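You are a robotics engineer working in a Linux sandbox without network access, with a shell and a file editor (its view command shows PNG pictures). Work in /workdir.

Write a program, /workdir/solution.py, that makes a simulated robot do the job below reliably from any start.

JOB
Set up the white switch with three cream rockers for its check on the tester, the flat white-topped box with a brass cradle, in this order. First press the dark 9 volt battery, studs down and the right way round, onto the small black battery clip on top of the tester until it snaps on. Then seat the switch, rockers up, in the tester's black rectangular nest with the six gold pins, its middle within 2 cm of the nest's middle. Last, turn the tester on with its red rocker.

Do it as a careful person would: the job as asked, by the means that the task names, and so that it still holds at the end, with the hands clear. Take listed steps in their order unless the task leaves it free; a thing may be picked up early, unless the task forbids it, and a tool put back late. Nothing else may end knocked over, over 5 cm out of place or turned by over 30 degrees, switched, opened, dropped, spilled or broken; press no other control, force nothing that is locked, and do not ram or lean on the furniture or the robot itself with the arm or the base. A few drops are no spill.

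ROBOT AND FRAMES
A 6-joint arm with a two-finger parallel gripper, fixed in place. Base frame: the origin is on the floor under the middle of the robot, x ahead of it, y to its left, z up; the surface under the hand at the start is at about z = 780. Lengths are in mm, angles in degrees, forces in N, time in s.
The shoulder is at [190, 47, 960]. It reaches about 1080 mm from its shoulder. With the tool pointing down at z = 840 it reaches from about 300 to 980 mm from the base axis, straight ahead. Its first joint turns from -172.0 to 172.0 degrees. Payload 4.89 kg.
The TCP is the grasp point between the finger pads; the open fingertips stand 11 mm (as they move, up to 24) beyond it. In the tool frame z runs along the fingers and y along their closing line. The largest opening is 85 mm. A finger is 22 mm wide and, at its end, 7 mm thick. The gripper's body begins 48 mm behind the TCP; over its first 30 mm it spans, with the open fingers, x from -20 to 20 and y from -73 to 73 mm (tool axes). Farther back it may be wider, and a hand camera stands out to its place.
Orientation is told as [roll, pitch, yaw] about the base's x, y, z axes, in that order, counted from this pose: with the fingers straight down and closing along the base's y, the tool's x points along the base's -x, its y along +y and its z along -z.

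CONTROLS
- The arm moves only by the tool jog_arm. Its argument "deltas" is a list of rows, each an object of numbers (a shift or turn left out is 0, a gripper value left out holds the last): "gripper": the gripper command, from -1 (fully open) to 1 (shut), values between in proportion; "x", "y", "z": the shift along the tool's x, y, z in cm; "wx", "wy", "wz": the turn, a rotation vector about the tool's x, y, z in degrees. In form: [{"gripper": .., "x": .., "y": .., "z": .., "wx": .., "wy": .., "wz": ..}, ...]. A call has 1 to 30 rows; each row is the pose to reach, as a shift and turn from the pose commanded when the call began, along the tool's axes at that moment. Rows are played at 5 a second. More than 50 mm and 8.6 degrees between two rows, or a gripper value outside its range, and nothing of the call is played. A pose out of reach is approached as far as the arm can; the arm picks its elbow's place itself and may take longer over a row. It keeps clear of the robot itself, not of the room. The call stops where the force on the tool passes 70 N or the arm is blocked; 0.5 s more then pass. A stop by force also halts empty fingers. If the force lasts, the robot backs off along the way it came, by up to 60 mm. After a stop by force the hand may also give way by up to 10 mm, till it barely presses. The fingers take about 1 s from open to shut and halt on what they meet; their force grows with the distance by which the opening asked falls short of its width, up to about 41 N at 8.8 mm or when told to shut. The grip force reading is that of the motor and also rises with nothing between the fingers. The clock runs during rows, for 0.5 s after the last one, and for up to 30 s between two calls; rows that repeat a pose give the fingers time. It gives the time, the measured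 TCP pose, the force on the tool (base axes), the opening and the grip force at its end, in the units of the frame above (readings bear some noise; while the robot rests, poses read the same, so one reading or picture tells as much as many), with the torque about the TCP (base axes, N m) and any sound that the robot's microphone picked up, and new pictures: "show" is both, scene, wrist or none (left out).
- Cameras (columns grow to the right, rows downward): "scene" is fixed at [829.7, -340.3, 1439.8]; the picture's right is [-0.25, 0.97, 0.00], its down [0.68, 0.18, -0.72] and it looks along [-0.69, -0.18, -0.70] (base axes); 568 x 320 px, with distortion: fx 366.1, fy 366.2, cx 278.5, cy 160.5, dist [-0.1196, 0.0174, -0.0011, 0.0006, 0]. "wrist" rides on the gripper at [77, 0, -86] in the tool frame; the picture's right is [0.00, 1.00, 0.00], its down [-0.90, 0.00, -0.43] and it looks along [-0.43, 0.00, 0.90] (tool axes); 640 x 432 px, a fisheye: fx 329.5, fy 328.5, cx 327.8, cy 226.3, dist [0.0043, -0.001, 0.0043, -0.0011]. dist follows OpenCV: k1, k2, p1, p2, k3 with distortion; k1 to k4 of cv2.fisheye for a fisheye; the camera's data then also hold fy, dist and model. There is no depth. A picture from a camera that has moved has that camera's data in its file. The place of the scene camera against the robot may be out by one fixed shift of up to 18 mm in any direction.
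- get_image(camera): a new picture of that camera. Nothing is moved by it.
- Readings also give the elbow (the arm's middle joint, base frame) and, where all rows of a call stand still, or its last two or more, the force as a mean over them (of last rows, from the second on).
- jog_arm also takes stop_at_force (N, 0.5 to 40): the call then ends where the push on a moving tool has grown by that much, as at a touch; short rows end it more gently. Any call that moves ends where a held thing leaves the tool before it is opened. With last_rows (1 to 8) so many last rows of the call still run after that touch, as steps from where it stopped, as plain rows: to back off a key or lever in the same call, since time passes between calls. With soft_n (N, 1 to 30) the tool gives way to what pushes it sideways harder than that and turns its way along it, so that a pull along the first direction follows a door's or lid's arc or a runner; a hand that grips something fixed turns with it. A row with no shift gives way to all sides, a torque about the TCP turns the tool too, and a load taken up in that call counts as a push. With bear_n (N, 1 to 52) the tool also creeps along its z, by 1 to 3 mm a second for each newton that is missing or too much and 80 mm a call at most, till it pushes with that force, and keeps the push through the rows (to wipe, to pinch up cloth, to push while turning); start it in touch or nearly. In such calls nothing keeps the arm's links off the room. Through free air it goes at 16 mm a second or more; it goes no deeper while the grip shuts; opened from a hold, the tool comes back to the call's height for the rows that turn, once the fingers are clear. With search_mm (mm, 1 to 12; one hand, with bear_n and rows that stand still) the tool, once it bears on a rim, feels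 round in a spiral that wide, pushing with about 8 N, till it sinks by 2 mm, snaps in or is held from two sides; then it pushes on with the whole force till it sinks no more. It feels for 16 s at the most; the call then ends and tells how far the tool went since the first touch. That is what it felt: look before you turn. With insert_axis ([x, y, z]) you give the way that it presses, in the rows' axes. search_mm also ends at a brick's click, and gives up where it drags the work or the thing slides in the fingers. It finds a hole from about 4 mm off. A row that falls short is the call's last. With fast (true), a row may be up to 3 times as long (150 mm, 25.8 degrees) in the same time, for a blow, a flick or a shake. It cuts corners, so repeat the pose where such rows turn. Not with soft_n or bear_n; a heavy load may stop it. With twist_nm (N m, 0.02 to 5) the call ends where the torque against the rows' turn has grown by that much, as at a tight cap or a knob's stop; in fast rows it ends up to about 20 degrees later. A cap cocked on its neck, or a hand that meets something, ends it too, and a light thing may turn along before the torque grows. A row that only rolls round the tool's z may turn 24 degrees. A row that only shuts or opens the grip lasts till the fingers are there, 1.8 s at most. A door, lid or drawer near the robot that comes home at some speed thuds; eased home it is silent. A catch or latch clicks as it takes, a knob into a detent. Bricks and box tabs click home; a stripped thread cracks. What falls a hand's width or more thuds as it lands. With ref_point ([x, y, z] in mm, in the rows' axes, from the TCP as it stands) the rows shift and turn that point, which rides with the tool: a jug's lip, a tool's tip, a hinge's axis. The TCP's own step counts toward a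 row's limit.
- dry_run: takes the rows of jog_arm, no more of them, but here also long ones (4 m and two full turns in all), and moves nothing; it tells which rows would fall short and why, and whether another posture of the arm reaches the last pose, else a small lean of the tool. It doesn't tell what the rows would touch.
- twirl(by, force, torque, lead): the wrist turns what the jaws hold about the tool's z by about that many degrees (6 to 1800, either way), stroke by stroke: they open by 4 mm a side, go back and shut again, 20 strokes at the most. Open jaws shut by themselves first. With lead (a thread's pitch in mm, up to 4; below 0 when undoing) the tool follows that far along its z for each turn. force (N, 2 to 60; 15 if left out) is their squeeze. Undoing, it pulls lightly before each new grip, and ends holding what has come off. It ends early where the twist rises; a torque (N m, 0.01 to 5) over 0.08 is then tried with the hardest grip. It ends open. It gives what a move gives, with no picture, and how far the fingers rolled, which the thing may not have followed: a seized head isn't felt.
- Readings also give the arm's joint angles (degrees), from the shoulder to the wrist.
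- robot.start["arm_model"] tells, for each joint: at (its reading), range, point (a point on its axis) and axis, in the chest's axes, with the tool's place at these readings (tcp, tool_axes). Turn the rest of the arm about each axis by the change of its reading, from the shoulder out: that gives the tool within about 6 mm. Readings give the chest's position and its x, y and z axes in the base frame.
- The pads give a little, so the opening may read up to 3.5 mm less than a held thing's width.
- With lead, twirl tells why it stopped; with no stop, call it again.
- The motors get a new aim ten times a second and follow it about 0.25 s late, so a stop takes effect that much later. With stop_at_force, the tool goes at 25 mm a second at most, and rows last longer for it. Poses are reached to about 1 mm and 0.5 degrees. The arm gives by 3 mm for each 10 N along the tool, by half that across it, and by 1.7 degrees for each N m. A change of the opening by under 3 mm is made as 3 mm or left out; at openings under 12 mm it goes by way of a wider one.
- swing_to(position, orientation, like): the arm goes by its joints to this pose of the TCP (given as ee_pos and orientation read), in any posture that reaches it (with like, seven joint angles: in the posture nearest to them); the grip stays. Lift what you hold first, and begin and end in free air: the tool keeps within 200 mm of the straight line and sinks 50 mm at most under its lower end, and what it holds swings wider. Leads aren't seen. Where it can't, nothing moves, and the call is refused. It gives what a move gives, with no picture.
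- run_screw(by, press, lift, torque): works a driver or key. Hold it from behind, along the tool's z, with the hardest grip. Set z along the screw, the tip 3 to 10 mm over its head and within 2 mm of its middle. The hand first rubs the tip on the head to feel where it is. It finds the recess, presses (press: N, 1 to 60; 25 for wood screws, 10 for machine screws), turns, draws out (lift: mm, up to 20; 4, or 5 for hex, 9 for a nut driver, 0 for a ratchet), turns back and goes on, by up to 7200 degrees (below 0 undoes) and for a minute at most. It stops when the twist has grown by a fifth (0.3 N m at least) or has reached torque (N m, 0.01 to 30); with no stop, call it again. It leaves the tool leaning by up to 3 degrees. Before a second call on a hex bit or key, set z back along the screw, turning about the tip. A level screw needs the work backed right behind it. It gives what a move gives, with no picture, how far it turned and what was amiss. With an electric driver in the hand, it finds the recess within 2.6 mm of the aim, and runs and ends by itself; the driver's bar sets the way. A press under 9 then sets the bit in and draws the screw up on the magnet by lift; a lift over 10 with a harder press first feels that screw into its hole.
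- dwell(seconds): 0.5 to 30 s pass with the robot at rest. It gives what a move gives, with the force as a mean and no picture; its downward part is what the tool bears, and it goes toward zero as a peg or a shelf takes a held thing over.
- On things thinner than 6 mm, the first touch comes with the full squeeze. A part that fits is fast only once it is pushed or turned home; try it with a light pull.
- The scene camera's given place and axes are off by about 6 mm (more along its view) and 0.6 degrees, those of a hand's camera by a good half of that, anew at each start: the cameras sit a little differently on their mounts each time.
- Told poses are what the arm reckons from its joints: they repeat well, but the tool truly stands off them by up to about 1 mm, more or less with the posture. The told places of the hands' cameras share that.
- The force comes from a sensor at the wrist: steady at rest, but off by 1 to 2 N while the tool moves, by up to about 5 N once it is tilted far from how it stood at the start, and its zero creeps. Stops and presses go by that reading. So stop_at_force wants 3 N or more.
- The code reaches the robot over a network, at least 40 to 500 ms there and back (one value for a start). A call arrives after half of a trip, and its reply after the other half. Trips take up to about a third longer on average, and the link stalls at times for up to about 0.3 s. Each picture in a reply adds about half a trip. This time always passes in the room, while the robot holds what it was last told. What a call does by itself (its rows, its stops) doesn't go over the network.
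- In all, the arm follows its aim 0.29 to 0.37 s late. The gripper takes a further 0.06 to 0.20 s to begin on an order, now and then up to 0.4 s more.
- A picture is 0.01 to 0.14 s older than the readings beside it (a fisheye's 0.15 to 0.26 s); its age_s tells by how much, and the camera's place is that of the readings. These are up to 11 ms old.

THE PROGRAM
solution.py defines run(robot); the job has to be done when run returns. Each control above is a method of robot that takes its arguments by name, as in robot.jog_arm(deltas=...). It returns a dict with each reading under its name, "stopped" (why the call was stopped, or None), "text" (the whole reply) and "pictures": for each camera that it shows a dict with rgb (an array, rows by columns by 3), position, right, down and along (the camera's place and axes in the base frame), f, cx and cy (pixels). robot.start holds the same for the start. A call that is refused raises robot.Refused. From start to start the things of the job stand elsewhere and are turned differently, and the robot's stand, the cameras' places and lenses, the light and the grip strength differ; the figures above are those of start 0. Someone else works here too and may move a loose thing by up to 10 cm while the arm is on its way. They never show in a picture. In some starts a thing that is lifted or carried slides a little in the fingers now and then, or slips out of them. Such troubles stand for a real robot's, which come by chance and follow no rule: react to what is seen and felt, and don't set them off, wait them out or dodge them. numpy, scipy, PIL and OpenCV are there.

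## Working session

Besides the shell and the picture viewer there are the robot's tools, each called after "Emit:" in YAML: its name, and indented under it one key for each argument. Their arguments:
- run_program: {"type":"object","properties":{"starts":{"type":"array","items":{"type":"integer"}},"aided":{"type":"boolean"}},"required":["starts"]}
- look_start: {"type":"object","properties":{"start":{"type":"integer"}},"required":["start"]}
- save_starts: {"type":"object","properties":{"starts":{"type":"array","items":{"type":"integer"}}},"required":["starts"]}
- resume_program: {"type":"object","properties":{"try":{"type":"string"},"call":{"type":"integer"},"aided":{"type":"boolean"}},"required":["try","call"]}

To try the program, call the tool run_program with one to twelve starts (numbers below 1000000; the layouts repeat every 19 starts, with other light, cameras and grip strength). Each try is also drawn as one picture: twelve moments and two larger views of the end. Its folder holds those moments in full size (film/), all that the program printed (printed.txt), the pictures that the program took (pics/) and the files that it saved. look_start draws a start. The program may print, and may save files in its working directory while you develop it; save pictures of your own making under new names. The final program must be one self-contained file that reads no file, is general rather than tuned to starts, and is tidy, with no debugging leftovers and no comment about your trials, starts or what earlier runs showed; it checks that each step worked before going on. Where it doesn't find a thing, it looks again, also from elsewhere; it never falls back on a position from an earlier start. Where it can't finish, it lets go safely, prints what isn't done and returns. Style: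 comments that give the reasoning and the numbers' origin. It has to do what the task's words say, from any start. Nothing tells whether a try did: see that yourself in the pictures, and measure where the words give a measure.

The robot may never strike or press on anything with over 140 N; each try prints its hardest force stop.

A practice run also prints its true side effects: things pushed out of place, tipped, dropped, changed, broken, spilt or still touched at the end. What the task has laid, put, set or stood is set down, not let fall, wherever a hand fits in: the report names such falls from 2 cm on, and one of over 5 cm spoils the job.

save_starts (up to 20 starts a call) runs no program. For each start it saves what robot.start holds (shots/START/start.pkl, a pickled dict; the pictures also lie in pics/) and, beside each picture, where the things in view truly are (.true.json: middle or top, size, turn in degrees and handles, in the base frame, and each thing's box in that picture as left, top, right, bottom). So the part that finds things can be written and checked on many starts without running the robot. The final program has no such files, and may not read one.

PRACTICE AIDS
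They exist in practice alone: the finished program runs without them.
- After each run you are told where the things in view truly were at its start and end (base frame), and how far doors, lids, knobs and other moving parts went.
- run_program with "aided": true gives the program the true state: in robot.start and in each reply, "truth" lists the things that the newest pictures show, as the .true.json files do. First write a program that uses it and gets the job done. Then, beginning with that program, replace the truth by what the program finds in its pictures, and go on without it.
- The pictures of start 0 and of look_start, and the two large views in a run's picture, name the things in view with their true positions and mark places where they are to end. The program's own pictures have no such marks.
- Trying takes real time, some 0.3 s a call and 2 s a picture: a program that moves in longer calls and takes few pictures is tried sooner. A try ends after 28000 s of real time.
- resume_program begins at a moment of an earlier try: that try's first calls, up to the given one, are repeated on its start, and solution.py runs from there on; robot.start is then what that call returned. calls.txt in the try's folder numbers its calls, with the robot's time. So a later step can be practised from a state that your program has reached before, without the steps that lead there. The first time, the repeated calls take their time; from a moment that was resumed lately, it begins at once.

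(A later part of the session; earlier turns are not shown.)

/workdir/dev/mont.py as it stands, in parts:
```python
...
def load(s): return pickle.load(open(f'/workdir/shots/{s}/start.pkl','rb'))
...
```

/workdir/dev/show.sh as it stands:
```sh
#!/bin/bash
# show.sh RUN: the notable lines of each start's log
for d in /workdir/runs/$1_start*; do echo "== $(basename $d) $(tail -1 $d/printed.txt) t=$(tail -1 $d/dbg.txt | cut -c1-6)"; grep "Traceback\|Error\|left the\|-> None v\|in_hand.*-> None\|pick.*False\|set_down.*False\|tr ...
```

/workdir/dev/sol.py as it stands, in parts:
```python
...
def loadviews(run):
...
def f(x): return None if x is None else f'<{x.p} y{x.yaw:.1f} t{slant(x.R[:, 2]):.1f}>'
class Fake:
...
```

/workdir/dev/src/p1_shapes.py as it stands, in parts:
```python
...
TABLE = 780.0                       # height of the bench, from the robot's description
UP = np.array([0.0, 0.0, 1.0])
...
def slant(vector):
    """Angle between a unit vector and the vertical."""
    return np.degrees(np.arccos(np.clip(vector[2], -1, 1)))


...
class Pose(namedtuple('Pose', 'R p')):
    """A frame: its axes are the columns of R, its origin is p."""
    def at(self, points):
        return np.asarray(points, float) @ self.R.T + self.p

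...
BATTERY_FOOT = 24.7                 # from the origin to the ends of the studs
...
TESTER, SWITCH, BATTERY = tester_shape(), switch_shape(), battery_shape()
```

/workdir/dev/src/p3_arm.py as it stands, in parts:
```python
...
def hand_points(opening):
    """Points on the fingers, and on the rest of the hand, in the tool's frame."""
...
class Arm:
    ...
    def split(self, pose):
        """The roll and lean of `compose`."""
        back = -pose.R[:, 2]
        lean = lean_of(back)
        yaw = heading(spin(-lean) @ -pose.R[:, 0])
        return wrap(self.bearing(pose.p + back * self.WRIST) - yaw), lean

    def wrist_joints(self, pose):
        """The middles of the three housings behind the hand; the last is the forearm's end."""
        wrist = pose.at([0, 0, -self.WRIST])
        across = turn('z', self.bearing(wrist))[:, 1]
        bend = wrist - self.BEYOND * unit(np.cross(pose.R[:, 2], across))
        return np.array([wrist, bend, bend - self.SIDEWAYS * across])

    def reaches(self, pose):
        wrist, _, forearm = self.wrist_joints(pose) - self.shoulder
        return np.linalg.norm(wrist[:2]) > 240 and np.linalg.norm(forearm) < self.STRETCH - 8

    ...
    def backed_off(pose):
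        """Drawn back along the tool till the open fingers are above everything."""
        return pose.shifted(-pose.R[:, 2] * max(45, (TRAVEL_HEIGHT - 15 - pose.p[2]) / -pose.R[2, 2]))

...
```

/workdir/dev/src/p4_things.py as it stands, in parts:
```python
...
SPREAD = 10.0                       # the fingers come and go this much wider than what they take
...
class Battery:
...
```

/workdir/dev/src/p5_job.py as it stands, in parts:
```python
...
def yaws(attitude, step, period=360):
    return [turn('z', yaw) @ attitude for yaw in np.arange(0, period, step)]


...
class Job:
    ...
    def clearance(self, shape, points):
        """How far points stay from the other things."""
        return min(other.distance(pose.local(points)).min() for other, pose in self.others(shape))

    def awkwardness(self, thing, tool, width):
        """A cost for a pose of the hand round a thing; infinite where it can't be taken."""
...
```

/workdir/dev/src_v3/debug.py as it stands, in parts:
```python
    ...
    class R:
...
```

```bash
cd /workdir/dev; ./show.sh 022 170; grep -n "move\|find \|press_battery" ../runs/022_start27/dbg.txt | cut -c1-190
```

```text
== 022_start21 Done: turn the tester on t=509.8 
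 83.2 jog {} [250.2, -480.7, 901.9] F [-0.3, -0.2, 0.3] w 0.0 stopped in row 5: the held thing left the tool
 97.0 free_spots [ 249.7 -454.4 788.5] 41.80 -> ([ 303.7 -415.4 780. ],[ 243.7 -400.4 780. ],[ 183.7 -415.4 780. ]) 
260.0 INJECT knock
300.6 free_spots [ 655.6 -511.8 829.3] 41.80 -> ([ 709.6 -412.8 780. ],[ 649.6 -382.8 780. ],[ 769.6 -397.8 780. ]) 
414.3 sits_in battery <[87.1 41.2 28. ] y0.0 t0.0> 1.80 4 -> False 
== 022_start27 Done: turn the tester on t=1117.2
155.7 INJECT knock
234.3 sits_in switch <[-70. 8. 23.5] y0.0 t0.0> 4 4 -> False 
333.6 free_spots [ 401.5 -573.4 827.7] 41.80 -> ([ 380.5 -684.4 780. ],[ 455.5 -684.4 780. ],[ 320.5 -669.4 780. ]) 
350.6 in_hand view39 -> None TRUE [455.0, -682.0, 862.0] y-76.0 t93 [846.0, 878.0] 
354.5 in_hand view40 -> None TRUE [455.0, -682.0, 803.0] y-76.0 t94 [787.0, 819.0] 
374.0 free_spots [ 456.8 -679.1 793. ] 41.80 -> ([ 450.8 -685.1 780. ],[ 390.8 -700.1 780. ],[ 510.8 -670.1 780. ]) 
417.3 free_spots [ 451.6 -685. 793. ] 41.80 -> ([ 445.6 -691. 780. ],[ 385.6 -706. 780. ],[ 505.6 -676. 780. ]) 
458.8 free_spots [ 446.4 -689.8 793. ] 41.80 -> ([ 440.4 -695.8 780. ],[ 380.4 -710.8 780. ],[ 500.4 -680.8 780. ]) 
501.3 free_spots [ 440.8 -694.9 793. ] 41.80 -> ([ 434.8 -700.9 780. ],[ 374.8 -685.9 780. ],[ 389.8 -745.9 780. ]) 
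542.4 free_spots [ 436.2 -701.2 793. ] 41.80 -> ([ 430.2 -692.2 780. ],[ 385.2 -737.2 780. ],[ 370.2 -677.2 780. ]) 
583.0 free_spots [ 431.2 -692.6 793. ] 41.80 -> ([ 425.2 -698.6 780. ],[ 365.2 -683.6 780. ],[ 380.2 -743.6 780. ]) 
625.8 free_spots [ 425.7 -698.3 793. ] 41.80 -> ([ 419.7 -704.3 780. ],[ 359.7 -689.3 780. ],[ 479.7 -689.3 780. ]) 
666.9 free_spots [ 420.8 -703.4 793. ] 41.80 -> ([ 414.8 -709.4 780. ],[ 354.8 -694.4 780. ],[ 369.8 -754.4 780. ]) 
707.6 free_spots [ 415.4 -708.7 793. ] 41.80 -> ([ 409.4 -714.7 780. ],[ 349.4 -699.7 780. ],[ 364.4 -759.7 780. ]) 
749.2 free_spots [ 410.5 -714.7 793. ] 41.80 -> ([ 404.5 -720.7 780. ],[ 344.5 -705.7 780. ],[ 464.5 -690.7 780. ]) 
791.6 free_spots [ 405. -720.7 793. ] 41.80 -> ([ 399. -726.7 780. ],[ 339. -711.7 780. ],[ 444. -681.7 780. ]) 
835.1 free_spots [ 400.4 -726.6 793. ] 41.80 -> ([ 394.4 -732.6 780. ],[ 439.4 -687.6 780. ],[ 349.4 -687.6 780. ]) 
877.4 free_spots [ 395.1 -731.9 793. ] 41.80 -> ([ 389.1 -737.9 780. ],[ 434.1 -692.9 780. ],[ 344.1 -692.9 780. ]) 
920.4 free_spots [ 390.1 -736.9 793. ] 41.80 -> ([ 384.1 -742.9 780. ],[ 429.1 -697.9 780. ],[ 369.1 -682.9 780. ]) 
963.2 free_spots [ 369.8 -682. 793. ] 41.80 -> ([ 363.8 -688. 780. ],[ 423.8 -703. 780. ],[ 378.8 -748. 780. ]) 
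1103.7 touch [ 354.6 -480.8 821. ] 265.25 -> False 
1106.8 lamp_is_lit -> False 
9: 56.9  find switch -> None <[  46.  -739.9  803.5] y-2.7 t0.0>TRUE [45.0, -740.0, 792.0] y177.0 t0 [780.0, 805.0] [15.0s]
12: 78.0  find battery -> None <[ 201.  -579.1  804.7] y-0.0 t0.0>TRUE [200.0, -580.0, 803.0] y180.0 t0 [780.0, 827.0] [15.5s]
16: 95.1    in_hand  view11 -> <[-0.9  0.5 11.3] y90.0 t180.0> moved <[ 0.5 -0.   0.2] y0.0 t0.0> world <[ 345.6 -564.2  872.6] y-7.3 t0.2> TRUE [345.0, -565.0, 871.0] y173.0 t0 [848.0, 894.
18: 97.5    in_hand  view12 -> <[-1.2  0.2 12.1] y90.0 t180.0> moved <[ 0.2 -0.3 -0.6] y0.0 t0.0> world <[ 344.2 -562.1  853.2] y-7.3 t0.2> TRUE [344.0, -563.0, 852.0] y173.0 t0 [829.0, 876.
23:105.4  move battery -> True  
27:110.7  find battery -> None <[ 345.2 -561.2  842.9] y-8.1 t0.0>TRUE [345.0, -562.0, 843.0] y173.0 t0 [819.0, 866.0] 
37:128.6  press_battery -> on  
40:135.3  find switch -> None <[  46.1 -739.4  803.5] y-2.5 t0.0>TRUE [45.0, -740.0, 792.0] y177.0 t0 [780.0, 805.0] 
47:158.7    in_hand  view20 -> <[25.9  0.   2.7] y90.0 t179.4> moved <[ 0.  -0.  -0.4] y0.0 t0.6> world <[ 503.3 -547.9  892. ] y-7.3 t0.5> TRUE [503.0, -548.0, 881.0] y174.0 t0 [868.0, 893.
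50:162.2    in_hand  view21 -> <[26.4  0.   3. ] y90.0 t179.5> moved <[ 0.   0.4 -0.7] y0.0 t0.5> world <[ 508.4 -549.4  858.9] y-5.0 t0.1> TRUE [508.0, -550.0, 848.0] y176.0 t0 [835.0, 860.
57:197.6  move switch -> True  [4.8s]
64:234.3  find switch -> None <[ 519.3 -544.8  845.2] y-3.3 t12.6>TRUE [519.0, -543.0, 836.0] y177.0 t14 [812.0, 860.0] [31.2s]
70:251.4    in_hand  view27 -> <[26.1  0.   5.9] y-90.0 t171.0> moved <[ 0.  -0.5  0.1] y0.0 t1.0> world <[ 519.1 -546.   871.9] y-2.4 t0.9> TRUE [519.0, -547.0, 863.0] y178.0 t1 [849.0, 876
73:254.2    in_hand  view28 -> <[26.1  0.   5.9] y-90.0 t171.7> moved <[ 0.  -0.5  0.1] y0.0 t0.3> world <[ 517.4 -546.2  858.8] y-2.4 t0.8> TRUE [517.0, -547.0, 849.0] y178.0 t1 [837.0, 862
80:288.3    in_hand  view29 -> <[26.2  0.   5.7] y-90.0 t171.6> moved <[ 0.  -0.5  0.3] y0.0 t0.4> world <[ 506.1 -549.2  862.3] y-2.8 t1.8> TRUE [507.0, -550.0, 853.0] y177.0 t3 [839.0, 867
86:302.5  move switch -> True  [5.3s]
90:310.1  find switch -> None <[ 515.1 -551.   838.7] y-4.1 t0.0>TRUE [515.0, -552.0, 828.0] y175.0 t0 [816.0, 841.0] 
95:316.4  find switch -> None <[ 515.4 -551.8  837.9] y-4.3 t0.0>TRUE [515.0, -552.0, 828.0] y175.0 t0 [816.0, 841.0] 
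99:330.3  find battery -> None <[ 401.5 -573.4  827.7] y-74.2 t84.6>TRUE [399.0, -571.0, 829.0] y-82.0 t90 [816.0, 842.0] [9.2s]
112:362.2  move battery -> False  
116:370.6  find battery -> None <[ 456.8 -679.1  793. ] y0.0 t90.0>TRUE [455.0, -680.0, 793.0] y180.0 t90 [780.0, 806.0] 
124:394.9    in_hand  view46 -> <[ 1.3  0.6 17. ] y-0.0 t90.0> moved <[ 0.  -0.6  0.8] y0.0 t0.0> world <[ 451.6 -685.9  826.4] y90.1 t90.0> TRUE [450.0, -685.0, 826.0] y-107.0 t90 [813.0, 8
125:397.5    in_hand  view47 -> <[ 0.9  0.4 17.3] y-0.0 t90.0> moved <[ 0.3 -0.4  0.4] y0.0 t0.0> world <[ 450.9 -685.5  803.3] y-13.9 t89.6> TRUE [450.0, -685.0, 803.0] y-142.0 t89 [790.0, 
129:406.9  move battery -> False  [4.7s]
133:413.9  find battery -> None <[ 451.6 -685.   793. ] y-1.0 t90.0>TRUE [450.0, -685.0, 793.0] y180.0 t90 [780.0, 806.0] 
141:437.1    in_hand  view53 -> <[-0.4  0.8 17.2] y-0.1 t90.0> moved <[ 0.1 -0.8  0. ] y0.0 t0.0> world <[ 445.8 -691.9  825.6] y90.1 t90.0> TRUE [444.0, -691.0, 826.0] y-18.0 t90 [812.0, 83
142:439.7    in_hand  view54 -> <[-0.5  0.8 16.8] y-0.0 t90.0> moved <[-0.3 -0.8 -0. ] y0.0 t0.0> world <[ 445.3 -691.8  803.2] y-146.2 t90.3> TRUE [444.0, -691.0, 803.0] y20.0 t91 [790.0, 8
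146:448.2  move battery -> False  [5.1s]
150:455.4  find battery -> None <[ 446.4 -689.8  793. ] y0.3 t90.0>TRUE [444.0, -690.0, 793.0] y-180.0 t90 [780.0, 806.0] 
158:478.6    in_hand  view60 -> <[-0.1  0.6 16.7] y0.0 t90.0> moved <[-0.2 -0.6  0.2] y-0.0 t0.0> world <[ 440.5 -696.9  826.1] y0.2 t89.8> TRUE [439.0, -696.0, 826.0] y-25.0 t90 [813.0, 839
159:481.1    in_hand  view61 -> <[-0.2  0.7 16.7] y-0.2 t90.0> moved <[-0.2 -0.7  0.2] y0.0 t0.0> world <[ 440.  -695.8  802.8] y134.7 t90.2> TRUE [439.0, -695.0, 803.0] y-28.0 t90 [789.0, 8
163:490.6  move battery -> False  [5.0s]
167:497.9  find battery -> None <[ 440.8 -694.9  793. ] y0.3 t90.0>TRUE [439.0, -695.0, 793.0] y-180.0 t90 [780.0, 806.0] 
175:520.9    in_hand  view67 -> <[ 0.6  1.3 17.1] y-180.0 t90.0> moved <[-0.7  1.3 -0.6] y-0.0 t0.0> world <[ 434.9 -700.2  826.5] y-56.5 t89.8> TRUE [435.0, -701.0, 826.0] y126.0 t90 [813.0
176:523.5    in_hand  view68 -> <[ 0.1  1.2 17.6] y180.0 t90.0> moved <[-0.2  1.2 -0. ] y0.0 t0.0> world <[ 435.  -701.   802.5] y-179.8 t90.2> TRUE [434.0, -702.0, 802.0] y-26.0 t90 [789.0,
180:532.0  move battery -> False  [4.8s]
184:539.0  find battery -> None <[ 436.2 -701.2  793. ] y0.3 t90.0>TRUE [435.0, -702.0, 793.0] y180.0 t90 [780.0, 806.0] 
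192:561.6    in_hand  view74 -> <[ 0.8  1.1 17.3] y-179.8 t90.0> moved <[-0.3  1.1 -0.9] y-0.0 t0.0> world <[ 429.2 -691.   826.4] y-108.3 t90.1> TRUE [429.0, -692.0, 826.0] y74.0 t90 [813.0
193:564.1    in_hand  view75 -> <[ 0.2  1.2 17.4] y180.0 t90.0> moved <[-0.2  1.2 -0.3] y0.0 t0.0> world <[ 431.  -692.5  802.7] y63.5 t89.9> TRUE [430.0, -694.0, 803.0] y84.0 t90 [790.0, 81
197:572.5  move battery -> False  [4.8s]
201:579.6  find battery -> None <[ 431.2 -692.6  793. ] y0.1 t90.0>TRUE [429.0, -693.0, 793.0] y180.0 t90 [780.0, 806.0] 
209:603.2    in_hand  view81 -> <[ 0.5  0.7 17.3] y-0.0 t90.0> moved <[ 0.3 -0.7  0.1] y0.0 t0.0> world <[ 425.9 -699.6  825.6] y-0.1 t89.7> TRUE [424.0, -699.0, 826.0] y177.0 t90 [812.0, 83
210:605.8    in_hand  view82 -> <[ 0.5  0.6 17.2] y-0.1 t90.0> moved <[ 0.2 -0.6  0. ] y0.0 t0.0> world <[ 424.2 -698.8  803.6] y-90.1 t90.0> TRUE [422.0, -698.0, 803.0] y112.0 t90 [790.0, 8
214:615.4  move battery -> False  [5.0s]
218:622.4  find battery -> None <[ 425.7 -698.3  793. ] y-0.5 t90.0>TRUE [424.0, -699.0, 793.0] y180.0 t90 [780.0, 806.0] 
226:645.4    in_hand  view88 -> <[-0.2  0.6 17.8] y-0.0 t90.0> moved <[-0.1 -0.6  0. ] y0.0 t0.0> world <[ 419.5 -704.6  825.6] y63.5 t89.9> TRUE [418.0, -704.0, 826.0] y-42.0 t90 [813.0, 83
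227:647.9    in_hand  view89 -> <[-0.1  0.8 18. ] y-0.1 t90.0> moved <[ 0.1 -0.8  0.1] y0.0 t0.0> world <[ 419.3 -705.1  803.1] y-108.8 t90.1> TRUE [418.0, -704.0, 803.0] y45.0 t90 [790.0, 8
231:656.4  move battery -> False  [4.8s]
235:663.6  find battery -> None <[ 420.8 -703.4  793. ] y-0.4 t90.0>TRUE [418.0, -704.0, 793.0] y-180.0 t90 [780.0, 806.0] 
243:686.3    in_hand  view95 -> <[-0.2  0.7 17.7] y-0.0 t90.0> moved <[-0.2 -0.7  0. ] y0.0 t0.0> world <[ 414.9 -710.2  825.7] y-152.9 t90.2> TRUE [414.0, -709.0, 826.0] y-51.0 t90 [812.0, 
244:688.8    in_hand  view96 -> <[-0.3  0.7 17.3] y0.2 t90.0> moved <[-0.7 -0.7 -0. ] y-0.0 t0.0> world <[ 414.6 -709.3  804. ] y71.1 t89.9> TRUE [413.0, -709.0, 803.0] y-75.0 t90 [790.0, 81
248:697.0  move battery -> False  [4.8s]
252:704.2  find battery -> None <[ 415.4 -708.7  793. ] y-0.6 t90.0>TRUE [413.0, -709.0, 793.0] y-180.0 t90 [780.0, 806.0] 
260:727.9    in_hand  view102 -> <[ 0.7  1.  17. ] y180.0 t90.0> moved <[-0.6  1.  -0.7] y0.0 t0.0> world <[ 408.5 -713.4  826.4] y0.1 t90.0> TRUE [409.0, -715.0, 826.0] y-25.0 t90 [813.0, 8
261:730.4    in_hand  view103 -> <[ 0.1  1.  17.3] y180.0 t90.0> moved <[-0.3  1.  -0.1] y0.0 t0.0> world <[ 410.  -714.8  802.4] y0.1 t90.0> TRUE [410.0, -716.0, 802.0] y-47.0 t90 [789.0, 8
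265:738.8  move battery -> False  [4.8s]
269:745.8  find battery -> None <[ 410.5 -714.7  793. ] y1.0 t90.0>TRUE [409.0, -716.0, 793.0] y-180.0 t90 [780.0, 806.0] 
277:768.6    in_hand  view109 -> <[ 0.8  1.1 17.1] y180.0 t90.0> moved <[-0.2  1.1 -0.9] y0.0 t0.0> world <[ 404.1 -719.8  826.1] y-108.6 t90.1> TRUE [404.0, -721.0, 826.0] y66.0 t90 [813.0,
278:771.1    in_hand  view110 -> <[ 0.2  0.9 17.4] y-179.9 t90.0> moved <[ 0.1  0.9 -0.3] y-0.0 t0.0> world <[ 404.3 -720.8  802.9] y63.2 t89.9> TRUE [404.0, -722.0, 803.0] y69.0 t90 [790.0,
282:781.1  move battery -> False  [4.9s]
286:788.2  find battery -> None <[ 405.  -720.7  793. ] y1.1 t90.0>TRUE [404.0, -722.0, 793.0] y-180.0 t90 [780.0, 806.0] 
294:811.5    in_hand  view116 -> <[ 1.6  1.5 17.1] y180.0 t90.0> moved <[-0.2  1.5 -1.1] y0.0 t0.0> world <[ 398.1 -725.6  826.1] y-44.9 t89.9> TRUE [398.0, -727.0, 826.0] y-115.0 t90 [812.0
295:814.0    in_hand  view117 -> <[ 2.   1.1 16.2] y180.0 t90.0> moved <[-1.1  1.1 -1.4] y0.0 t0.0> world <[ 397.9 -726.9  804.1] y-44.9 t89.9> TRUE [398.0, -728.0, 803.0] y-122.0 t90 [790.0
299:823.5  move battery -> False  [5.3s]
303:831.5  find battery -> None <[ 400.4 -726.6  793. ] y0.8 t90.0>TRUE [399.0, -728.0, 793.0] y-180.0 t90 [780.0, 806.0] 
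311:856.1    in_hand  view123 -> <[ 1.   0.7 16.4] y-0.0 t90.0> moved <[-1.4 -0.7  0.6] y0.0 t0.0> world <[ 394.9 -733.2  827.6] y-18.6 t89.7> TRUE [393.0, -733.0, 827.0] y151.0 t90 [814.0, 
312:858.7    in_hand  view124 -> <[ 0.5  0.9 16.6] y-0.2 t90.0> moved <[-1.2 -0.9  0.2] y0.0 t0.0> world <[ 394.1 -733.1  802.9] y135.3 t90.2> TRUE [393.0, -732.0, 803.0] y-49.0 t90 [790.0, 
316:867.1  move battery -> False  [5.7s]
320:874.0  find battery -> None <[ 395.1 -731.9  793. ] y0.0 t90.0>TRUE [393.0, -732.0, 793.0] y180.0 t90 [780.0, 806.0] 
328:897.7    in_hand  view130 -> <[-0.1  0.7 17.5] y0.0 t90.0> moved <[ 0.  -0.7  0.1] y-0.0 t0.0> world <[ 389.4 -738.9  826.1] y0.2 t90.0> TRUE [388.0, -738.0, 826.0] y115.0 t90 [813.0, 83
329:900.2    in_hand  view131 -> <[-0.1  0.8 17.2] y-0.1 t90.0> moved <[-0.3 -0.8  0. ] y0.0 t0.0> world <[ 388.5 -738.   802.9] y-116.9 t90.2> TRUE [387.0, -737.0, 803.0] y61.0 t90 [790.0, 
333:909.9  move battery -> False  [5.6s]
337:917.0  find battery -> None <[ 390.1 -736.9  793. ] y-0.3 t90.0>TRUE [388.0, -737.0, 793.0] y-180.0 t90 [780.0, 806.0] 
345:941.5    in_hand  view137 -> <[ 0.7  0.6 17.8] y0.0 t90.0> moved <[-0.1 -0.6  1. ] y-0.0 t0.0> world <[ 369.4 -683.9  826.2] y-179.9 t90.1> TRUE [368.0, -683.0, 826.0] y-92.0 t90 [813.0,
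346:944.0    in_hand  view138 -> <[ 0.   0.7 18. ] y-0.1 t90.0> moved <[ 0.1 -0.7  0.3] y0.0 t0.0> world <[ 368.6 -682.8  803. ] y135.2 t90.1> TRUE [368.0, -682.0, 803.0] y-93.0 t90 [790.0, 
350:952.5  move battery -> False  [5.9s]
354:959.8  find battery -> None <[ 369.8 -682.   793. ] y-0.5 t90.0>TRUE [368.0, -682.0, 793.0] y-180.0 t90 [780.0, 806.0] 
360:983.7    in_hand  view144 -> <[ 7.8  0.5 16.5] y-0.0 t125.0> moved <[ 0.4 -0.5  2.3] y0.0 t0.0> world <[ 378.3 -748.9  845.6] y-44.9 t0.2> TRUE [379.0, -749.0, 842.0] y135.0 t0 [818.0, 8
361:986.8    in_hand  view145 -> <[ 7.6  0.9 16.7] y-0.0 t125.0> moved <[ 0.4 -0.9  2.1] y0.0 t0.0> world <[ 378.7 -748.5  814.3] y-44.9 t0.2> TRUE [380.0, -748.0, 810.0] y135.0 t0 [787.0, 8
365:997.1  move battery -> False  [1.6s]
368:1005.2  find battery -> None <[ 380.  -747.3  804.7] y-44.9 t0.0>TRUE [379.0, -747.0, 803.0] y134.0 t0 [780.0, 827.0] 
372:1021.2    in_hand  view150 -> <[ 0.1  0.3 12.5] y90.0 t180.0> moved <[ 0.3 -0.1 -0.6] y-0.0 t0.0> world <[ 353.6 -571.3  871.8] y-5.1 t0.2> TRUE [353.0, -572.0, 871.0] y175.0 t1 [848.0, 
374:1023.6    in_hand  view151 -> <[ 0.2 -0.  12.2] y90.0 t180.0> moved <[-0.   0.  -0.3] y0.0 t0.0> world <[ 355.7 -568.6  854.2] y-4.6 t0.4> TRUE [356.0, -569.0, 853.0] y175.0 t1 [830.0, 8
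379:1032.5  move battery -> True  
383:1037.7  find battery -> None <[ 356.4 -568.4  842.2] y-5.5 t0.0>TRUE [356.0, -569.0, 843.0] y176.0 t0 [819.0, 866.0] 
393:1054.2  press_battery -> on  
397:1060.4  find switch -> None <[ 515.2 -551.   839.1] y-4.6 t0.0>TRUE [515.0, -552.0, 828.0] y175.0 t0 [816.0, 841.0] 
402:1078.0    in_hand  view159 -> <[26.   0.   3.6] y-90.0 t179.9> moved <[ 0.  -0.1 -0.2] y0.0 t0.1> world <[ 515.2 -551.9  872.3] y-4.9 t0.2> TRUE [515.0, -552.0, 862.0] y175.0 t0 [849.0, 
405:1080.7    in_hand  view160 -> <[25.9  0.   3.3] y-90.0 t179.9> moved <[0.  0.  0.1] y0.0 t0.1> world <[ 512.9 -551.5  858.5] y-4.9 t0.2> TRUE [513.0, -551.0, 848.0] y175.0 t0 [835.0, 860
411:1093.1  move switch -> True  [2.7s]
415:1100.6  find switch -> None <[ 513.5 -549.9  839.3] y-4.5 t3.3>TRUE [514.0, -551.0, 828.0] y175.0 t0 [816.0, 841.0] 
```

```bash
cd /workdir/dev && sed -n '116,140p;354,362p' ../runs/022_start27/dbg.txt | cut -c1-210; cat sol.py; cat y3.py | head -60
```

```text
370.6  find battery -> None <[ 456.8 -679.1  793. ] y0.0 t90.0>TRUE [455.0, -680.0, 793.0] y180.0 t90 [780.0, 806.0] 
370.6   plan battery -> None  
374.0   free_spots [ 456.8 -679.1  793. ] 41.80 -> ([ 450.8 -685.1  780. ],[ 390.8 -700.1  780. ],[ 510.8 -670.1  780. ])  
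374.0   plan battery -> None  
374.0   plan battery -> None  
374.0   plan battery -> Plan(w17.0 tcp[-17.5   0.    0. ] a[ 1.  0. -0.] goal<[ 450.8 -685.1  793. ] y0.0 t90.0> h826)  [4.1s]
392.1   pick battery grip17.0 -> True w17.2 f27.5 
394.9   carry <[ 450.8 -685.1  793. ] y0.0 t90.0> 826.00 -> True  
394.9    in_hand  view46 -> <[ 1.3  0.6 17. ] y-0.0 t90.0> moved <[ 0.  -0.6  0.8] y0.0 t0.0> world <[ 451.6 -685.9  826.4] y90.1 t90.0> TRUE [450.0, -685.0, 826.0] y-107.0 t90 [813.0, 840.0] 
397.5    in_hand  view47 -> <[ 0.9  0.4 17.3] y-0.0 t90.0> moved <[ 0.3 -0.4  0.4] y0.0 t0.0> world <[ 450.9 -685.5  803.3] y-13.9 t89.6> TRUE [450.0, -685.0, 803.0] y-142.0 t89 [790.0, 817.0] 
403.5        jog {'stop_at_force': 4} [449.9, -685.1, 810.6] F [-0.1, -0.4, 1.5] w 17.2  stopped in row 7: the force on the tool changed by as much a 
403.5    land <[ 449.9 -684.7  810.3] y-0.0 t180.0> 0 -> 0.31  
403.5   set_down battery <[ 450.8 -685.1  793. ] y0.0 t90.0> -> True  
406.9  move battery -> False  [4.7s]
409.4    track_tester view48 -> True <[ 444.  -538.9  816. ] y174.9 t0.0> 
413.9      judge [0.83, 0.76] <[ 451.6 -685.   793. ] y-1.0 t90.0>
413.9   inspect battery [ 450.8 -685.1  793. ] <[ 450.8 -685.1  793. ] y0.0 t90.0> -> <[ 451.6 -685.   793. ] y-1.0 t90.0> v49 
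413.9  find battery -> None <[ 451.6 -685.   793. ] y-1.0 t90.0>TRUE [450.0, -685.0, 793.0] y180.0 t90 [780.0, 806.0] 
413.9   plan battery -> None  
417.3   free_spots [ 451.6 -685.   793. ] 41.80 -> ([ 445.6 -691.   780. ],[ 385.6 -706.   780. ],[ 505.6 -676.   780. ])  
417.3   plan battery -> None  
417.3   plan battery -> None  
417.3   plan battery -> Plan(w17.0 tcp[-17.5   0.    0. ] a[ 1.  0. -0.] goal<[ 445.6 -691.   793. ] y0.0 t90.0> h826)  [4.5s]
434.4   pick battery grip17.0 -> True w17.2 f27.9 
437.1   carry <[ 445.6 -691.   793. ] y0.0 t90.0> 826.00 -> True  
959.8  find battery -> None <[ 369.8 -682.   793. ] y-0.5 t90.0>TRUE [368.0, -682.0, 793.0] y-180.0 t90 [780.0, 806.0] 
959.8   plan battery -> None  
963.2   free_spots [ 369.8 -682.   793. ] 41.80 -> ([ 363.8 -688.   780. ],[ 423.8 -703.   780. ],[ 378.8 -748.   780. ])  
963.2   plan battery -> Plan(w17.0 tcp[-16.8   0.    5.8] a[ 0.8  0.  -0.6] goal<[ 378.8 -748.   804.7] y-45.0 t0.0> h844)  
978.2   pick battery grip17.0 -> True w17.2 f28.4 
983.7   carry <[ 378.8 -748.   804.7] y-45.0 t0.0> 843.70 -> True  
983.7    in_hand  view144 -> <[ 7.8  0.5 16.5] y-0.0 t125.0> moved <[ 0.4 -0.5  2.3] y0.0 t0.0> world <[ 378.3 -748.9  845.6] y-44.9 t0.2> TRUE [379.0, -749.0, 842.0] y135.0 t0 [818.0, 865.0] 
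986.8    in_hand  view145 -> <[ 7.6  0.9 16.7] y-0.0 t125.0> moved <[ 0.4 -0.9  2.1] y0.0 t0.0> world <[ 378.7 -748.5  814.3] y-44.9 t0.2> TRUE [380.0, -748.0, 810.0] y135.0 t0 [787.0, 834.0] 
992.5        jog {'stop_at_force': 4} [366.3, -734.1, 810.2] F [0.7, -0.5, 1.2] w 17.2  stopped in row 6: the force on the tool changed by as much a 
import pickle, time, glob, sys
exec(''.join(open(f).read() for f in sorted(glob.glob('/workdir/dev/src/p*.py'))))
np.set_printoptions(precision=1,suppress=True,linewidth=160)
B,S,TE='9 volt battery','white triple switch','continuity tester'
def loadviews(run):
    out=[]
    fh=open(glob.glob(f'/workdir/runs/{run}/views.pkl' if '_' in run else f'/workdir/runs/{run}*/views.pkl')[0],'rb'); L=[]
    try:
        while 1:
            d=pickle.load(fh); L+=d if isinstance(d,list) else [d]
    except EOFError: pass
    for d in L:
        pic={**d['pic'],'rgb':cv2.imdecode(d['pic']['rgb'],1)}
        v=View(pic,d['reading'],d['mount']); v.poses={{B:BATTERY,S:SWITCH,TE:TESTER}[n]:Pose(*p) for n,p in d['poses'].items()}; v.truth=d['truth']; v.clock=d['reading']['clock']
        out.append(v)
    return out
def f(x): return None if x is None else f'<{x.p} y{x.yaw:.1f} t{slant(x.R[:, 2]):.1f}>'
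class Fake:
    Refused=Exception
    def __init__(s,n=1): s.start=pickle.load(open(f'/workdir/shots/{n}/start.pkl','rb'))
    def dry_run(s,**k): return {'text':''}
def overlay(v,items,behind=(),sc=1.5,crop=None):
    im=v.rgb[...,::-1].copy()
    im=cv2.resize(im,None,fx=sc,fy=sc,interpolation=cv2.INTER_CUBIC)
    for sh,p in items:
        u,px,n,o=find_edges(v,sh,p,behind,2.5)
        for q,k in zip(px,o): cv2.circle(im,tuple(((q+.5)*sc-.5).round().astype(int)),1,(0,255,0) if abs(k)<1.2 else (0,0,255),-1)
    if crop:
        u,w=((v.pixels(items[-1][1].p)+.5)*sc).astype(int); im=cv2.copyMakeBorder(im,*[crop]*4,0); u=np.clip(u,0,im.shape[1]-2*crop); w=np.clip(w,0,im.shape[0]-2*crop); im=im[w:w+2*crop,u:u+2*crop]
    return im
def sheetof(ims,n,out='/workdir/dev/a.png'):
    ims=list(ims)
    while len(ims)%n: ims.append(ims[0]*0)
    cv2.imwrite(out,np.vstack([np.hstack(ims[i:i+n]) for i in range(0,len(ims),n)]))
from sol import *
sw=Switch()
V=loadviews('018_start15')
j=Job(Fake(15)); j.poses={k:p for k,p in V[44].poses.items() if k is not SWITCH}
j.wide_views=[V[43],V[45]]
j.free_spots=lambda near,room:[np.array(p,float) for p in ([367,-597.2,780],[277,-567.2,780],[427,-627.2,780])]
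for (R,h),name in zip(sw.rests[1:],('down','side')):
    for yaw in range(0,360 if name=='side' else 180,30):
        j.poses[SWITCH]=Pose(turn('z',yaw)@R,np.array([371,-590.6,TABLE+h])); t=time.time()
        try:
            p=j.plan_layover(sw)
            if p is None:
                s=j.plan_shove(sw); print(name,yaw,"shove",heading(s[-1].p-s[0].p).round(),s[0].p,s[-1].p); continue
            tool=j.poses[SWITCH]@p.grip.pose
            print(name,yaw,'w',p.grip.width,'tcp',p.grip.pose.p,'a',p.grip.pose.R[:,2],'cost %.1f'%p.grip.cost,'lean %.0f -> %.0f'%(slant(-tool.R[:,2]),slant(-(p.goal@p.grip.pose).R[:,2])),'goal up',p.goal.R[2].round(2).tolist(),'%.1fs'%(time.time()-t))
        except Unfinished as e: print(name,yaw,e)
```

```bash
cd /workdir/dev && cat > z1.py <<'EOF'
from sol import *
b=Battery()
V=loadviews('022_start27')
base=pickle.load(open('/workdir/runs/022_start27/views.pkl','rb'))
j=Job(Fake(8)); print(j.arm.shoulder)
j.poses={k:p for k,p in V[44].poses.items()}
print({k:f(p) for k,p in j.poses.items()})
j.wide_views=[V[43],V[44]]
pose=j.poses[BATTERY]; print(pose.R.round(2), 'studs', -pose.R[:,2].round(2))
spots=[np.array(p,float) for p in ([450.8,-685.1,780],[390.8,-700.1,780],[510.8,-670.1,780])]
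goals=[Pose(R,s+UP*BATTERY_FOOT) for s in spots for R in yaws(np.eye(3),45)]
grips=[g for g in b.grips if slant(-g.pose.R[:,2])<=62]
print(len(b.grips),len(grips))
for g in grips:
    tool=pose@g.pose; lean=slant(-tool.R[:,2])
    if lean>62: continue
    fingers, body = (tool.at(points) for points in hand_points(g.width + SPREAD))
    body = np.vstack([body, j.arm.wrist_joints(tool) - UP * 60])
    print(g.width,g.pose.p,g.pose.R[:,2],'lean %.0f'%lean,'roll %.0f'%j.arm.split(tool)[0],'fz %.1f bz %.1f'%(fingers[:,2].min()-TABLE,body[:,2].min()-TABLE),'reach',j.arm.reaches(tool),j.arm.reaches(j.arm.backed_off(tool)),'clear %.0f %.0f'%(j.clearance(BATTERY,fingers),j.clearance(BATTERY,body)),'%.2f'%j.awkwardness(b,tool,g.width), 'goal %.2f'%min(j.awkwardness(b,G@g.pose,g.width) for G in goals))
EOF
python z1.py
```

```text
[ 60.    0.  959.9]
{<sol.Shape object at 0x7fdfdd5ff8c0>: '<[ 442.3 -537.2  816. ] y175.3 t0.0>', <sol.Shape object at 0x7fdfdc854410>: '<[ 511.9 -551.9  837.9] y-4.3 t0.0>', <sol.Shape object at 0x7fdfdc854550>: '<[ 456.8 -679.1  793. ] y0.0 t90.0>'}
[[ 0. -0.  1.]
 [ 0.  1.  0.]
 [-1.  0.  0.]] studs [-1. -0. -0.]
1062 500
17.0 [-6.9  0.   9.8] [ 0.6  0.  -0.8] lean 55 roll 123 fz -2.7 bz -17.9 reach False False clear 38 5 inf goal 1.75
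17.0 [-6.9  0.   3.8] [ 0.6  0.  -0.8] lean 55 roll 123 fz -2.7 bz -17.9 reach False False clear 38 5 inf goal 1.75
17.0 [-6.9  0.  17.8] [ 0.6  0.  -0.8] lean 55 roll 124 fz -2.7 bz -17.9 reach False False clear 37 5 inf goal 1.75
17.0 [-10.    0.   14.3] [ 0.6  0.  -0.8] lean 55 roll 124 fz 0.4 bz -14.8 reach False False clear 37 8 inf goal 1.75
17.0 [-10.    0.    8.3] [ 0.6  0.  -0.8] lean 55 roll 123 fz 0.4 bz -14.8 reach False False clear 38 8 inf goal 1.75
17.0 [-10.    0.   22.3] [ 0.6  0.  -0.8] lean 55 roll 124 fz 0.4 bz -14.8 reach False False clear 36 8 inf goal 1.75
17.0 [-11.8   0.   16.8] [ 0.6  0.  -0.8] lean 55 roll 124 fz 2.1 bz -13.1 reach False False clear 37 10 inf goal 1.75
17.0 [-11.8   0.   10.8] [ 0.6  0.  -0.8] lean 55 roll 123 fz 2.1 bz -13.1 reach False False clear 37 10 inf goal 1.75
17.0 [-11.8   0.   24.8] [ 0.6  0.  -0.8] lean 55 roll 124 fz 2.1 bz -13.1 reach False False clear 36 10 inf goal 1.75
17.0 [-13.2   0.   18.8] [ 0.6  0.  -0.8] lean 55 roll 124 fz 3.6 bz -11.6 reach False False clear 37 11 inf goal 1.75
17.0 [-13.2   0.   12.8] [ 0.6  0.  -0.8] lean 55 roll 123 fz 3.6 bz -11.6 reach False False clear 37 11 inf goal 1.75
17.0 [-13.2   0.   26.8] [ 0.6  0.  -0.8] lean 55 roll 124 fz 3.6 bz -11.6 reach False False clear 36 11 inf goal 1.75
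17.0 [-14.6   0.   20.9] [ 0.6  0.  -0.8] lean 55 roll 124 fz 5.0 bz -10.2 reach False False clear 37 13 inf goal 1.75
17.0 [-14.6  -0.   14.9] [ 0.6  0.  -0.8] lean 55 roll 124 fz 5.0 bz -10.2 reach False False clear 37 13 inf goal 1.75
17.0 [-14.6   0.   28.9] [ 0.6  0.  -0.8] lean 55 roll 124 fz 5.0 bz -10.2 reach False False clear 36 13 inf goal 1.75
17.0 [-18.4   0.   26.2] [ 0.6  0.  -0.8] lean 55 roll 124 fz 8.7 bz -6.5 reach False False clear 36 16 inf goal 1.75
17.0 [-18.4  -0.   20.2] [ 0.6  0.  -0.8] lean 55 roll 124 fz 8.7 bz -6.5 reach False False clear 37 16 inf goal 1.75
17.0 [-18.4   0.   34.2] [ 0.6  0.  -0.8] lean 55 roll 125 fz 8.7 bz -6.5 reach False False clear 35 19 inf goal 1.75
17.0 [-8.5  0.   8.5] [ 0.7  0.  -0.7] lean 45 roll 122 fz -3.1 bz 4.5 reach True False clear 38 12 inf goal 2.28
17.0 [-8.5  0.   2.5] [ 0.7  0.  -0.7] lean 45 roll 121 fz -3.1 bz 4.5 reach True False clear 38 10 inf goal 2.30
17.0 [-8.5  0.  16.5] [ 0.7  0.  -0.7] lean 45 roll 122 fz -3.1 bz 4.5 reach True False clear 37 14 inf goal 2.25
17.0 [-12.4   0.   12.4] [ 0.7  0.  -0.7] lean 45 roll 122 fz 0.8 bz 8.4 reach True False clear 37 13 inf goal 2.27
17.0 [-12.4   0.    6.4] [ 0.7  0.  -0.7] lean 45 roll 122 fz 0.8 bz 8.4 reach True False clear 38 11 inf goal 2.29
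17.0 [-12.4   0.   20.4] [ 0.7  0.  -0.7] lean 45 roll 122 fz 0.8 bz 8.4 reach True False clear 37 16 inf goal 2.25
17.0 [-14.5   0.   14.5] [ 0.7  0.  -0.7] lean 45 roll 122 fz 2.9 bz 10.5 reach True False clear 37 13 inf goal 2.27
17.0 [-14.5   0.    8.5] [ 0.7  0.  -0.7] lean 45 roll 122 fz 2.9 bz 10.5 reach True False clear 38 12 inf goal 2.28
17.0 [-14.5   0.   22.5] [ 0.7  0.  -0.7] lean 45 roll 123 fz 2.9 bz 10.5 reach True False clear 36 17 inf goal 2.25
17.0 [-16.3   0.   16.3] [ 0.7  0.  -0.7] lean 45 roll 122 fz 4.7 bz 12.3 reach True False clear 37 14 inf goal 2.26
17.0 [-16.3   0.   10.3] [ 0.7  0.  -0.7] lean 45 roll 122 fz 4.7 bz 12.3 reach True False clear 37 13 inf goal 2.28
17.0 [-16.3   0.   24.3] [ 0.7  0.  -0.7] lean 45 roll 123 fz 4.7 bz 12.3 reach True False clear 36 18 inf goal 2.25
17.0 [-18.   0.  18.] [ 0.7  0.  -0.7] lean 45 roll 122 fz 6.5 bz 14.1 reach True False clear 37 15 inf goal 2.25
17.0 [-18.  -0.  12.] [ 0.7  0.  -0.7] lean 45 roll 122 fz 6.5 bz 14.1 reach True False clear 37 14 inf goal 2.27
17.0 [-18.   0.  26.] [ 0.7  0.  -0.7] lean 45 roll 123 fz 6.5 bz 14.1 reach True False clear 36 20 inf goal 2.25
17.0 [-22.6   0.   22.6] [ 0.7  0.  -0.7] lean 45 roll 123 fz 11.1 bz 18.7 reach True False clear 37 20 inf goal 2.25
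17.0 [-22.6  -0.   16.6] [ 0.7  0.  -0.7] lean 45 roll 122 fz 11.1 bz 18.7 reach True False clear 37 17 inf goal 2.30
17.0 [-22.6   0.   30.6] [ 0.7  0.  -0.7] lean 45 roll 123 fz 11.1 bz 18.7 reach False False clear 36 25 inf goal 2.25
17.0 [-9.8  0.   6.9] [ 0.8  0.  -0.6] lean 35 roll 120 fz -2.9 bz 23.0 reach True False clear 38 13 inf goal 2.95
17.0 [-9.8  0.   0.9] [ 0.8  0.  -0.6] lean 35 roll 119 fz -2.9 bz 23.0 reach True False clear 38 13 inf goal inf
17.0 [-9.8  0.  14.9] [ 0.8  0.  -0.6] lean 35 roll 120 fz -2.9 bz 23.0 reach True False clear 37 14 inf goal 2.80
17.0 [-14.3   0.   10. ] [ 0.8  0.  -0.6] lean 35 roll 120 fz 1.6 bz 27.6 reach True False clear 38 16 inf goal 2.90
17.0 [-14.3   0.    4. ] [ 0.8  0.  -0.6] lean 35 roll 120 fz 1.6 bz 27.6 reach True False clear 38 16 inf goal 3.00
17.0 [-14.3   0.   18. ] [ 0.8  0.  -0.6] lean 35 roll 120 fz 1.6 bz 27.6 reach True False clear 37 17 inf goal 2.75
17.0 [-16.8   0.   11.8] [ 0.8  0.  -0.6] lean 35 roll 120 fz 4.0 bz 30.0 reach True False clear 37 18 inf goal 2.85
17.0 [-16.8   0.    5.8] [ 0.8  0.  -0.6] lean 35 roll 120 fz 4.0 bz 30.0 reach True False clear 38 18 inf goal 2.97
17.0 [-16.8   0.   19.8] [ 0.8  0.  -0.6] lean 35 roll 121 fz 4.0 bz 30.0 reach True False clear 37 19 inf goal 2.75
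17.0 [-18.8   0.   13.2] [ 0.8  0.  -0.6] lean 35 roll 120 fz 6.1 bz 32.1 reach True False clear 37 20 inf goal 2.82
17.0 [-18.8   0.    7.2] [ 0.8  0.  -0.6] lean 35 roll 120 fz 6.1 bz 32.1 reach True False clear 38 20 inf goal 2.95
17.0 [-18.8   0.   21.2] [ 0.8  0.  -0.6] lean 35 roll 121 fz 6.1 bz 32.1 reach True False clear 37 21 inf goal 2.75
17.0 [-20.9   0.   14.6] [ 0.8  0.  -0.6] lean 35 roll 120 fz 8.1 bz 34.1 reach True False clear 37 22 inf goal 2.80
17.0 [-20.9  -0.    8.6] [ 0.8  0.  -0.6] lean 35 roll 120 fz 8.1 bz 34.1 reach True False clear 38 21 inf goal 2.93
17.0 [-20.9   0.   22.6] [ 0.8  0.  -0.6] lean 35 roll 121 fz 8.1 bz 34.1 reach True False clear 37 22 inf goal 2.75
17.0 [-26.2   0.   18.4] [ 0.8  0.  -0.6] lean 35 roll 120 fz 13.5 bz 39.4 reach True False clear 38 26 inf goal 2.75
17.0 [-26.2  -0.   12.4] [ 0.8  0.  -0.6] lean 35 roll 120 fz 13.5 bz 39.4 reach True False clear 38 27 inf goal 2.83
17.0 [-26.2   0.   26.4] [ 0.8  0.  -0.6] lean 35 roll 121 fz 13.5 bz 39.4 reach True False clear 37 28 inf goal 2.75
17.0 [-6.9  0.   9.8] [ 0.6  0.  -0.8] lean 55 roll -57 fz -2.7 bz 11.7 reach False False clear 38 5 inf goal 1.75
17.0 [-6.9  0.   3.8] [ 0.6  0.  -0.8] lean 55 roll -57 fz -2.7 bz 11.7 reach False False clear 38 5 inf goal 1.75
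17.0 [-6.9  0.  17.8] [ 0.6  0.  -0.8] lean 55 roll -56 fz -2.7 bz 11.7 reach False False clear 37 5 inf goal 1.75
17.0 [-10.    0.   14.3] [ 0.6  0.  -0.8] lean 55 roll -56 fz 0.4 bz 14.8 reach False False clear 37 8 inf goal 1.75
17.0 [-10.    0.    8.3] [ 0.6  0.  -0.8] lean 55 roll -57 fz 0.4 bz 14.8 reach False False clear 38 8 inf goal 1.75
17.0 [-10.    0.   22.3] [ 0.6  0.  -0.8] lean 55 roll -56 fz 0.4 bz 14.8 reach False False clear 36 8 inf goal 1.75
17.0 [-11.8   0.   16.8] [ 0.6  0.  -0.8] lean 55 roll -56 fz 2.1 bz 16.6 reach False False clear 37 10 inf goal 1.75
17.0 [-11.8   0.   10.8] [ 0.6  0.  -0.8] lean 55 roll -57 fz 2.1 bz 16.6 reach False False clear 37 10 inf goal 1.75
17.0 [-11.8   0.   24.8] [ 0.6  0.  -0.8] lean 55 roll -56 fz 2.1 bz 16.6 reach False False clear 36 10 inf goal 1.75
17.0 [-13.2   0.   18.8] [ 0.6  0.  -0.8] lean 55 roll -56 fz 3.6 bz 18.0 reach False False clear 37 11 inf goal 1.75
17.0 [-13.2   0.   12.8] [ 0.6  0.  -0.8] lean 55 roll -57 fz 3.6 bz 18.0 reach False False clear 37 11 inf goal 1.75
17.0 [-13.2   0.   26.8] [ 0.6  0.  -0.8] lean 55 roll -56 fz 3.6 bz 18.0 reach False False clear 36 11 inf goal 1.75
17.0 [-14.6   0.   20.9] [ 0.6  0.  -0.8] lean 55 roll -56 fz 5.0 bz 19.4 reach False False clear 37 13 inf goal 1.75
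17.0 [-14.6  -0.   14.9] [ 0.6  0.  -0.8] lean 55 roll -56 fz 5.0 bz 19.4 reach False False clear 37 13 inf goal 1.75
17.0 [-14.6   0.   28.9] [ 0.6  0.  -0.8] lean 55 roll -56 fz 5.0 bz 19.4 reach False False clear 36 13 inf goal 1.75
17.0 [-18.4   0.   26.2] [ 0.6  0.  -0.8] lean 55 roll -56 fz 8.7 bz 23.2 reach False False clear 36 16 inf goal 1.75
17.0 [-18.4  -0.   20.2] [ 0.6  0.  -0.8] lean 55 roll -56 fz 8.7 bz 23.2 reach False False clear 37 16 inf goal 1.75
17.0 [-18.4   0.   34.2] [ 0.6  0.  -0.8] lean 55 roll -55 fz 8.7 bz 23.2 reach False False clear 35 19 inf goal 1.75
17.0 [-8.5  0.   8.5] [ 0.7  0.  -0.7] lean 45 roll -58 fz -3.1 bz 17.4 reach True False clear 38 12 inf goal inf
17.0 [-8.5  0.   2.5] [ 0.7  0.  -0.7] lean 45 roll -59 fz -3.1 bz 17.4 reach True False clear 38 10 inf goal inf
17.0 [-8.5  0.  16.5] [ 0.7  0.  -0.7] lean 45 roll -58 fz -3.1 bz 17.4 reach True False clear 37 14 inf goal 2.30
17.0 [-12.4   0.   12.4] [ 0.7  0.  -0.7] lean 45 roll -58 fz 0.8 bz 21.3 reach True False clear 37 13 inf goal 2.37
17.0 [-12.4   0.    6.4] [ 0.7  0.  -0.7] lean 45 roll -58 fz 0.8 bz 21.3 reach True False clear 38 11 inf goal inf
17.0 [-12.4   0.   20.4] [ 0.7  0.  -0.7] lean 45 roll -58 fz 0.8 bz 21.3 reach True False clear 37 16 inf goal 2.25
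17.0 [-14.5   0.   14.5] [ 0.7  0.  -0.7] lean 45 roll -58 fz 2.9 bz 23.4 reach True False clear 37 13 inf goal 2.33
17.0 [-14.5   0.    8.5] [ 0.7  0.  -0.7] lean 45 roll -58 fz 2.9 bz 23.4 reach True False clear 38 12 inf goal inf
17.0 [-14.5   0.   22.5] [ 0.7  0.  -0.7] lean 45 roll -57 fz 2.9 bz 23.4 reach True False clear 36 17 inf goal 2.25
17.0 [-16.3   0.   16.3] [ 0.7  0.  -0.7] lean 45 roll -58 fz 4.7 bz 25.2 reach True False clear 37 14 inf goal 2.30
17.0 [-16.3   0.   10.3] [ 0.7  0.  -0.7] lean 45 roll -58 fz 4.7 bz 25.2 reach True False clear 37 13 inf goal inf
17.0 [-16.3   0.   24.3] [ 0.7  0.  -0.7] lean 45 roll -57 fz 4.7 bz 25.2 reach True False clear 36 18 inf goal 2.25
17.0 [-18.   0.  18.] [ 0.7  0.  -0.7] lean 45 roll -58 fz 6.5 bz 27.0 reach True False clear 37 15 inf goal 2.30
17.0 [-18.  -0.  12.] [ 0.7  0.  -0.7] lean 45 roll -58 fz 6.5 bz 27.0 reach True False clear 37 14 inf goal inf
17.0 [-18.   0.  26.] [ 0.7  0.  -0.7] lean 45 roll -57 fz 6.5 bz 27.0 reach True False clear 36 20 inf goal 2.25
17.0 [-22.6   0.   22.6] [ 0.7  0.  -0.7] lean 45 roll -57 fz 11.1 bz 31.6 reach True False clear 37 20 inf goal 2.25
17.0 [-22.6  -0.   16.6] [ 0.7  0.  -0.7] lean 45 roll -58 fz 11.1 bz 31.6 reach True False clear 37 17 inf goal 2.30
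17.0 [-22.6   0.   30.6] [ 0.7  0.  -0.7] lean 45 roll -57 fz 11.1 bz 31.6 reach False False clear 36 25 inf goal 2.25
17.0 [-9.8  0.   6.9] [ 0.8  0.  -0.6] lean 35 roll -60 fz -2.9 bz 23.0 reach True False clear 38 13 inf goal inf
17.0 [-9.8  0.   0.9] [ 0.8  0.  -0.6] lean 35 roll -61 fz -2.9 bz 23.0 reach True False clear 38 13 inf goal inf
17.0 [-9.8  0.  14.9] [ 0.8  0.  -0.6] lean 35 roll -60 fz -2.9 bz 23.0 reach True False clear 37 14 inf goal inf
17.0 [-14.3   0.   10. ] [ 0.8  0.  -0.6] lean 35 roll -60 fz 1.6 bz 27.6 reach True False clear 38 16 inf goal inf
17.0 [-14.3   0.    4. ] [ 0.8  0.  -0.6] lean 35 roll -60 fz 1.6 bz 27.6 reach True False clear 38 16 inf goal inf
17.0 [-14.3   0.   18. ] [ 0.8  0.  -0.6] lean 35 roll -60 fz 1.6 bz 27.6 reach True False clear 37 17 inf goal inf
17.0 [-16.8   0.   11.8] [ 0.8  0.  -0.6] lean 35 roll -60 fz 4.0 bz 30.0 reach True False clear 37 18 inf goal inf
17.0 [-16.8   0.    5.8] [ 0.8  0.  -0.6] lean 35 roll -60 fz 4.0 bz 30.0 reach True False clear 38 18 inf goal inf
17.0 [-16.8   0.   19.8] [ 0.8  0.  -0.6] lean 35 roll -59 fz 4.0 bz 30.0 reach True False clear 37 19 inf goal inf
17.0 [-18.8   0.   13.2] [ 0.8  0.  -0.6] lean 35 roll -60 fz 6.1 bz 32.1 reach True False clear 37 20 inf goal inf
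17.0 [-18.8   0.    7.2] [ 0.8  0.  -0.6] lean 35 roll -60 fz 6.1 bz 32.1 reach True False clear 38 20 inf goal inf
17.0 [-18.8   0.   21.2] [ 0.8  0.  -0.6] lean 35 roll -59 fz 6.1 bz 32.1 reach True False clear 37 21 inf goal inf
17.0 [-20.9   0.   14.6] [ 0.8  0.  -0.6] lean 35 roll -60 fz 8.1 bz 34.1 reach True False clear 37 22 inf goal inf
17.0 [-20.9  -0.    8.6] [ 0.8  0.  -0.6] lean 35 roll -60 fz 8.1 bz 34.1 reach True False clear 38 21 inf goal inf
17.0 [-20.9   0.   22.6] [ 0.8  0.  -0.6] lean 35 roll -59 fz 8.1 bz 34.1 reach True False clear 37 22 inf goal inf
17.0 [-26.2   0.   18.4] [ 0.8  0.  -0.6] lean 35 roll -60 fz 13.5 bz 39.4 reach True False clear 38 26 inf goal inf
17.0 [-26.2  -0.   12.4] [ 0.8  0.  -0.6] lean 35 roll -60 fz 13.5 bz 39.4 reach True False clear 38 27 inf goal inf
17.0 [-26.2   0.   26.4] [ 0.8  0.  -0.6] lean 35 roll -59 fz 13.5 bz 39.4 reach True False clear 37 28 inf goal inf
```

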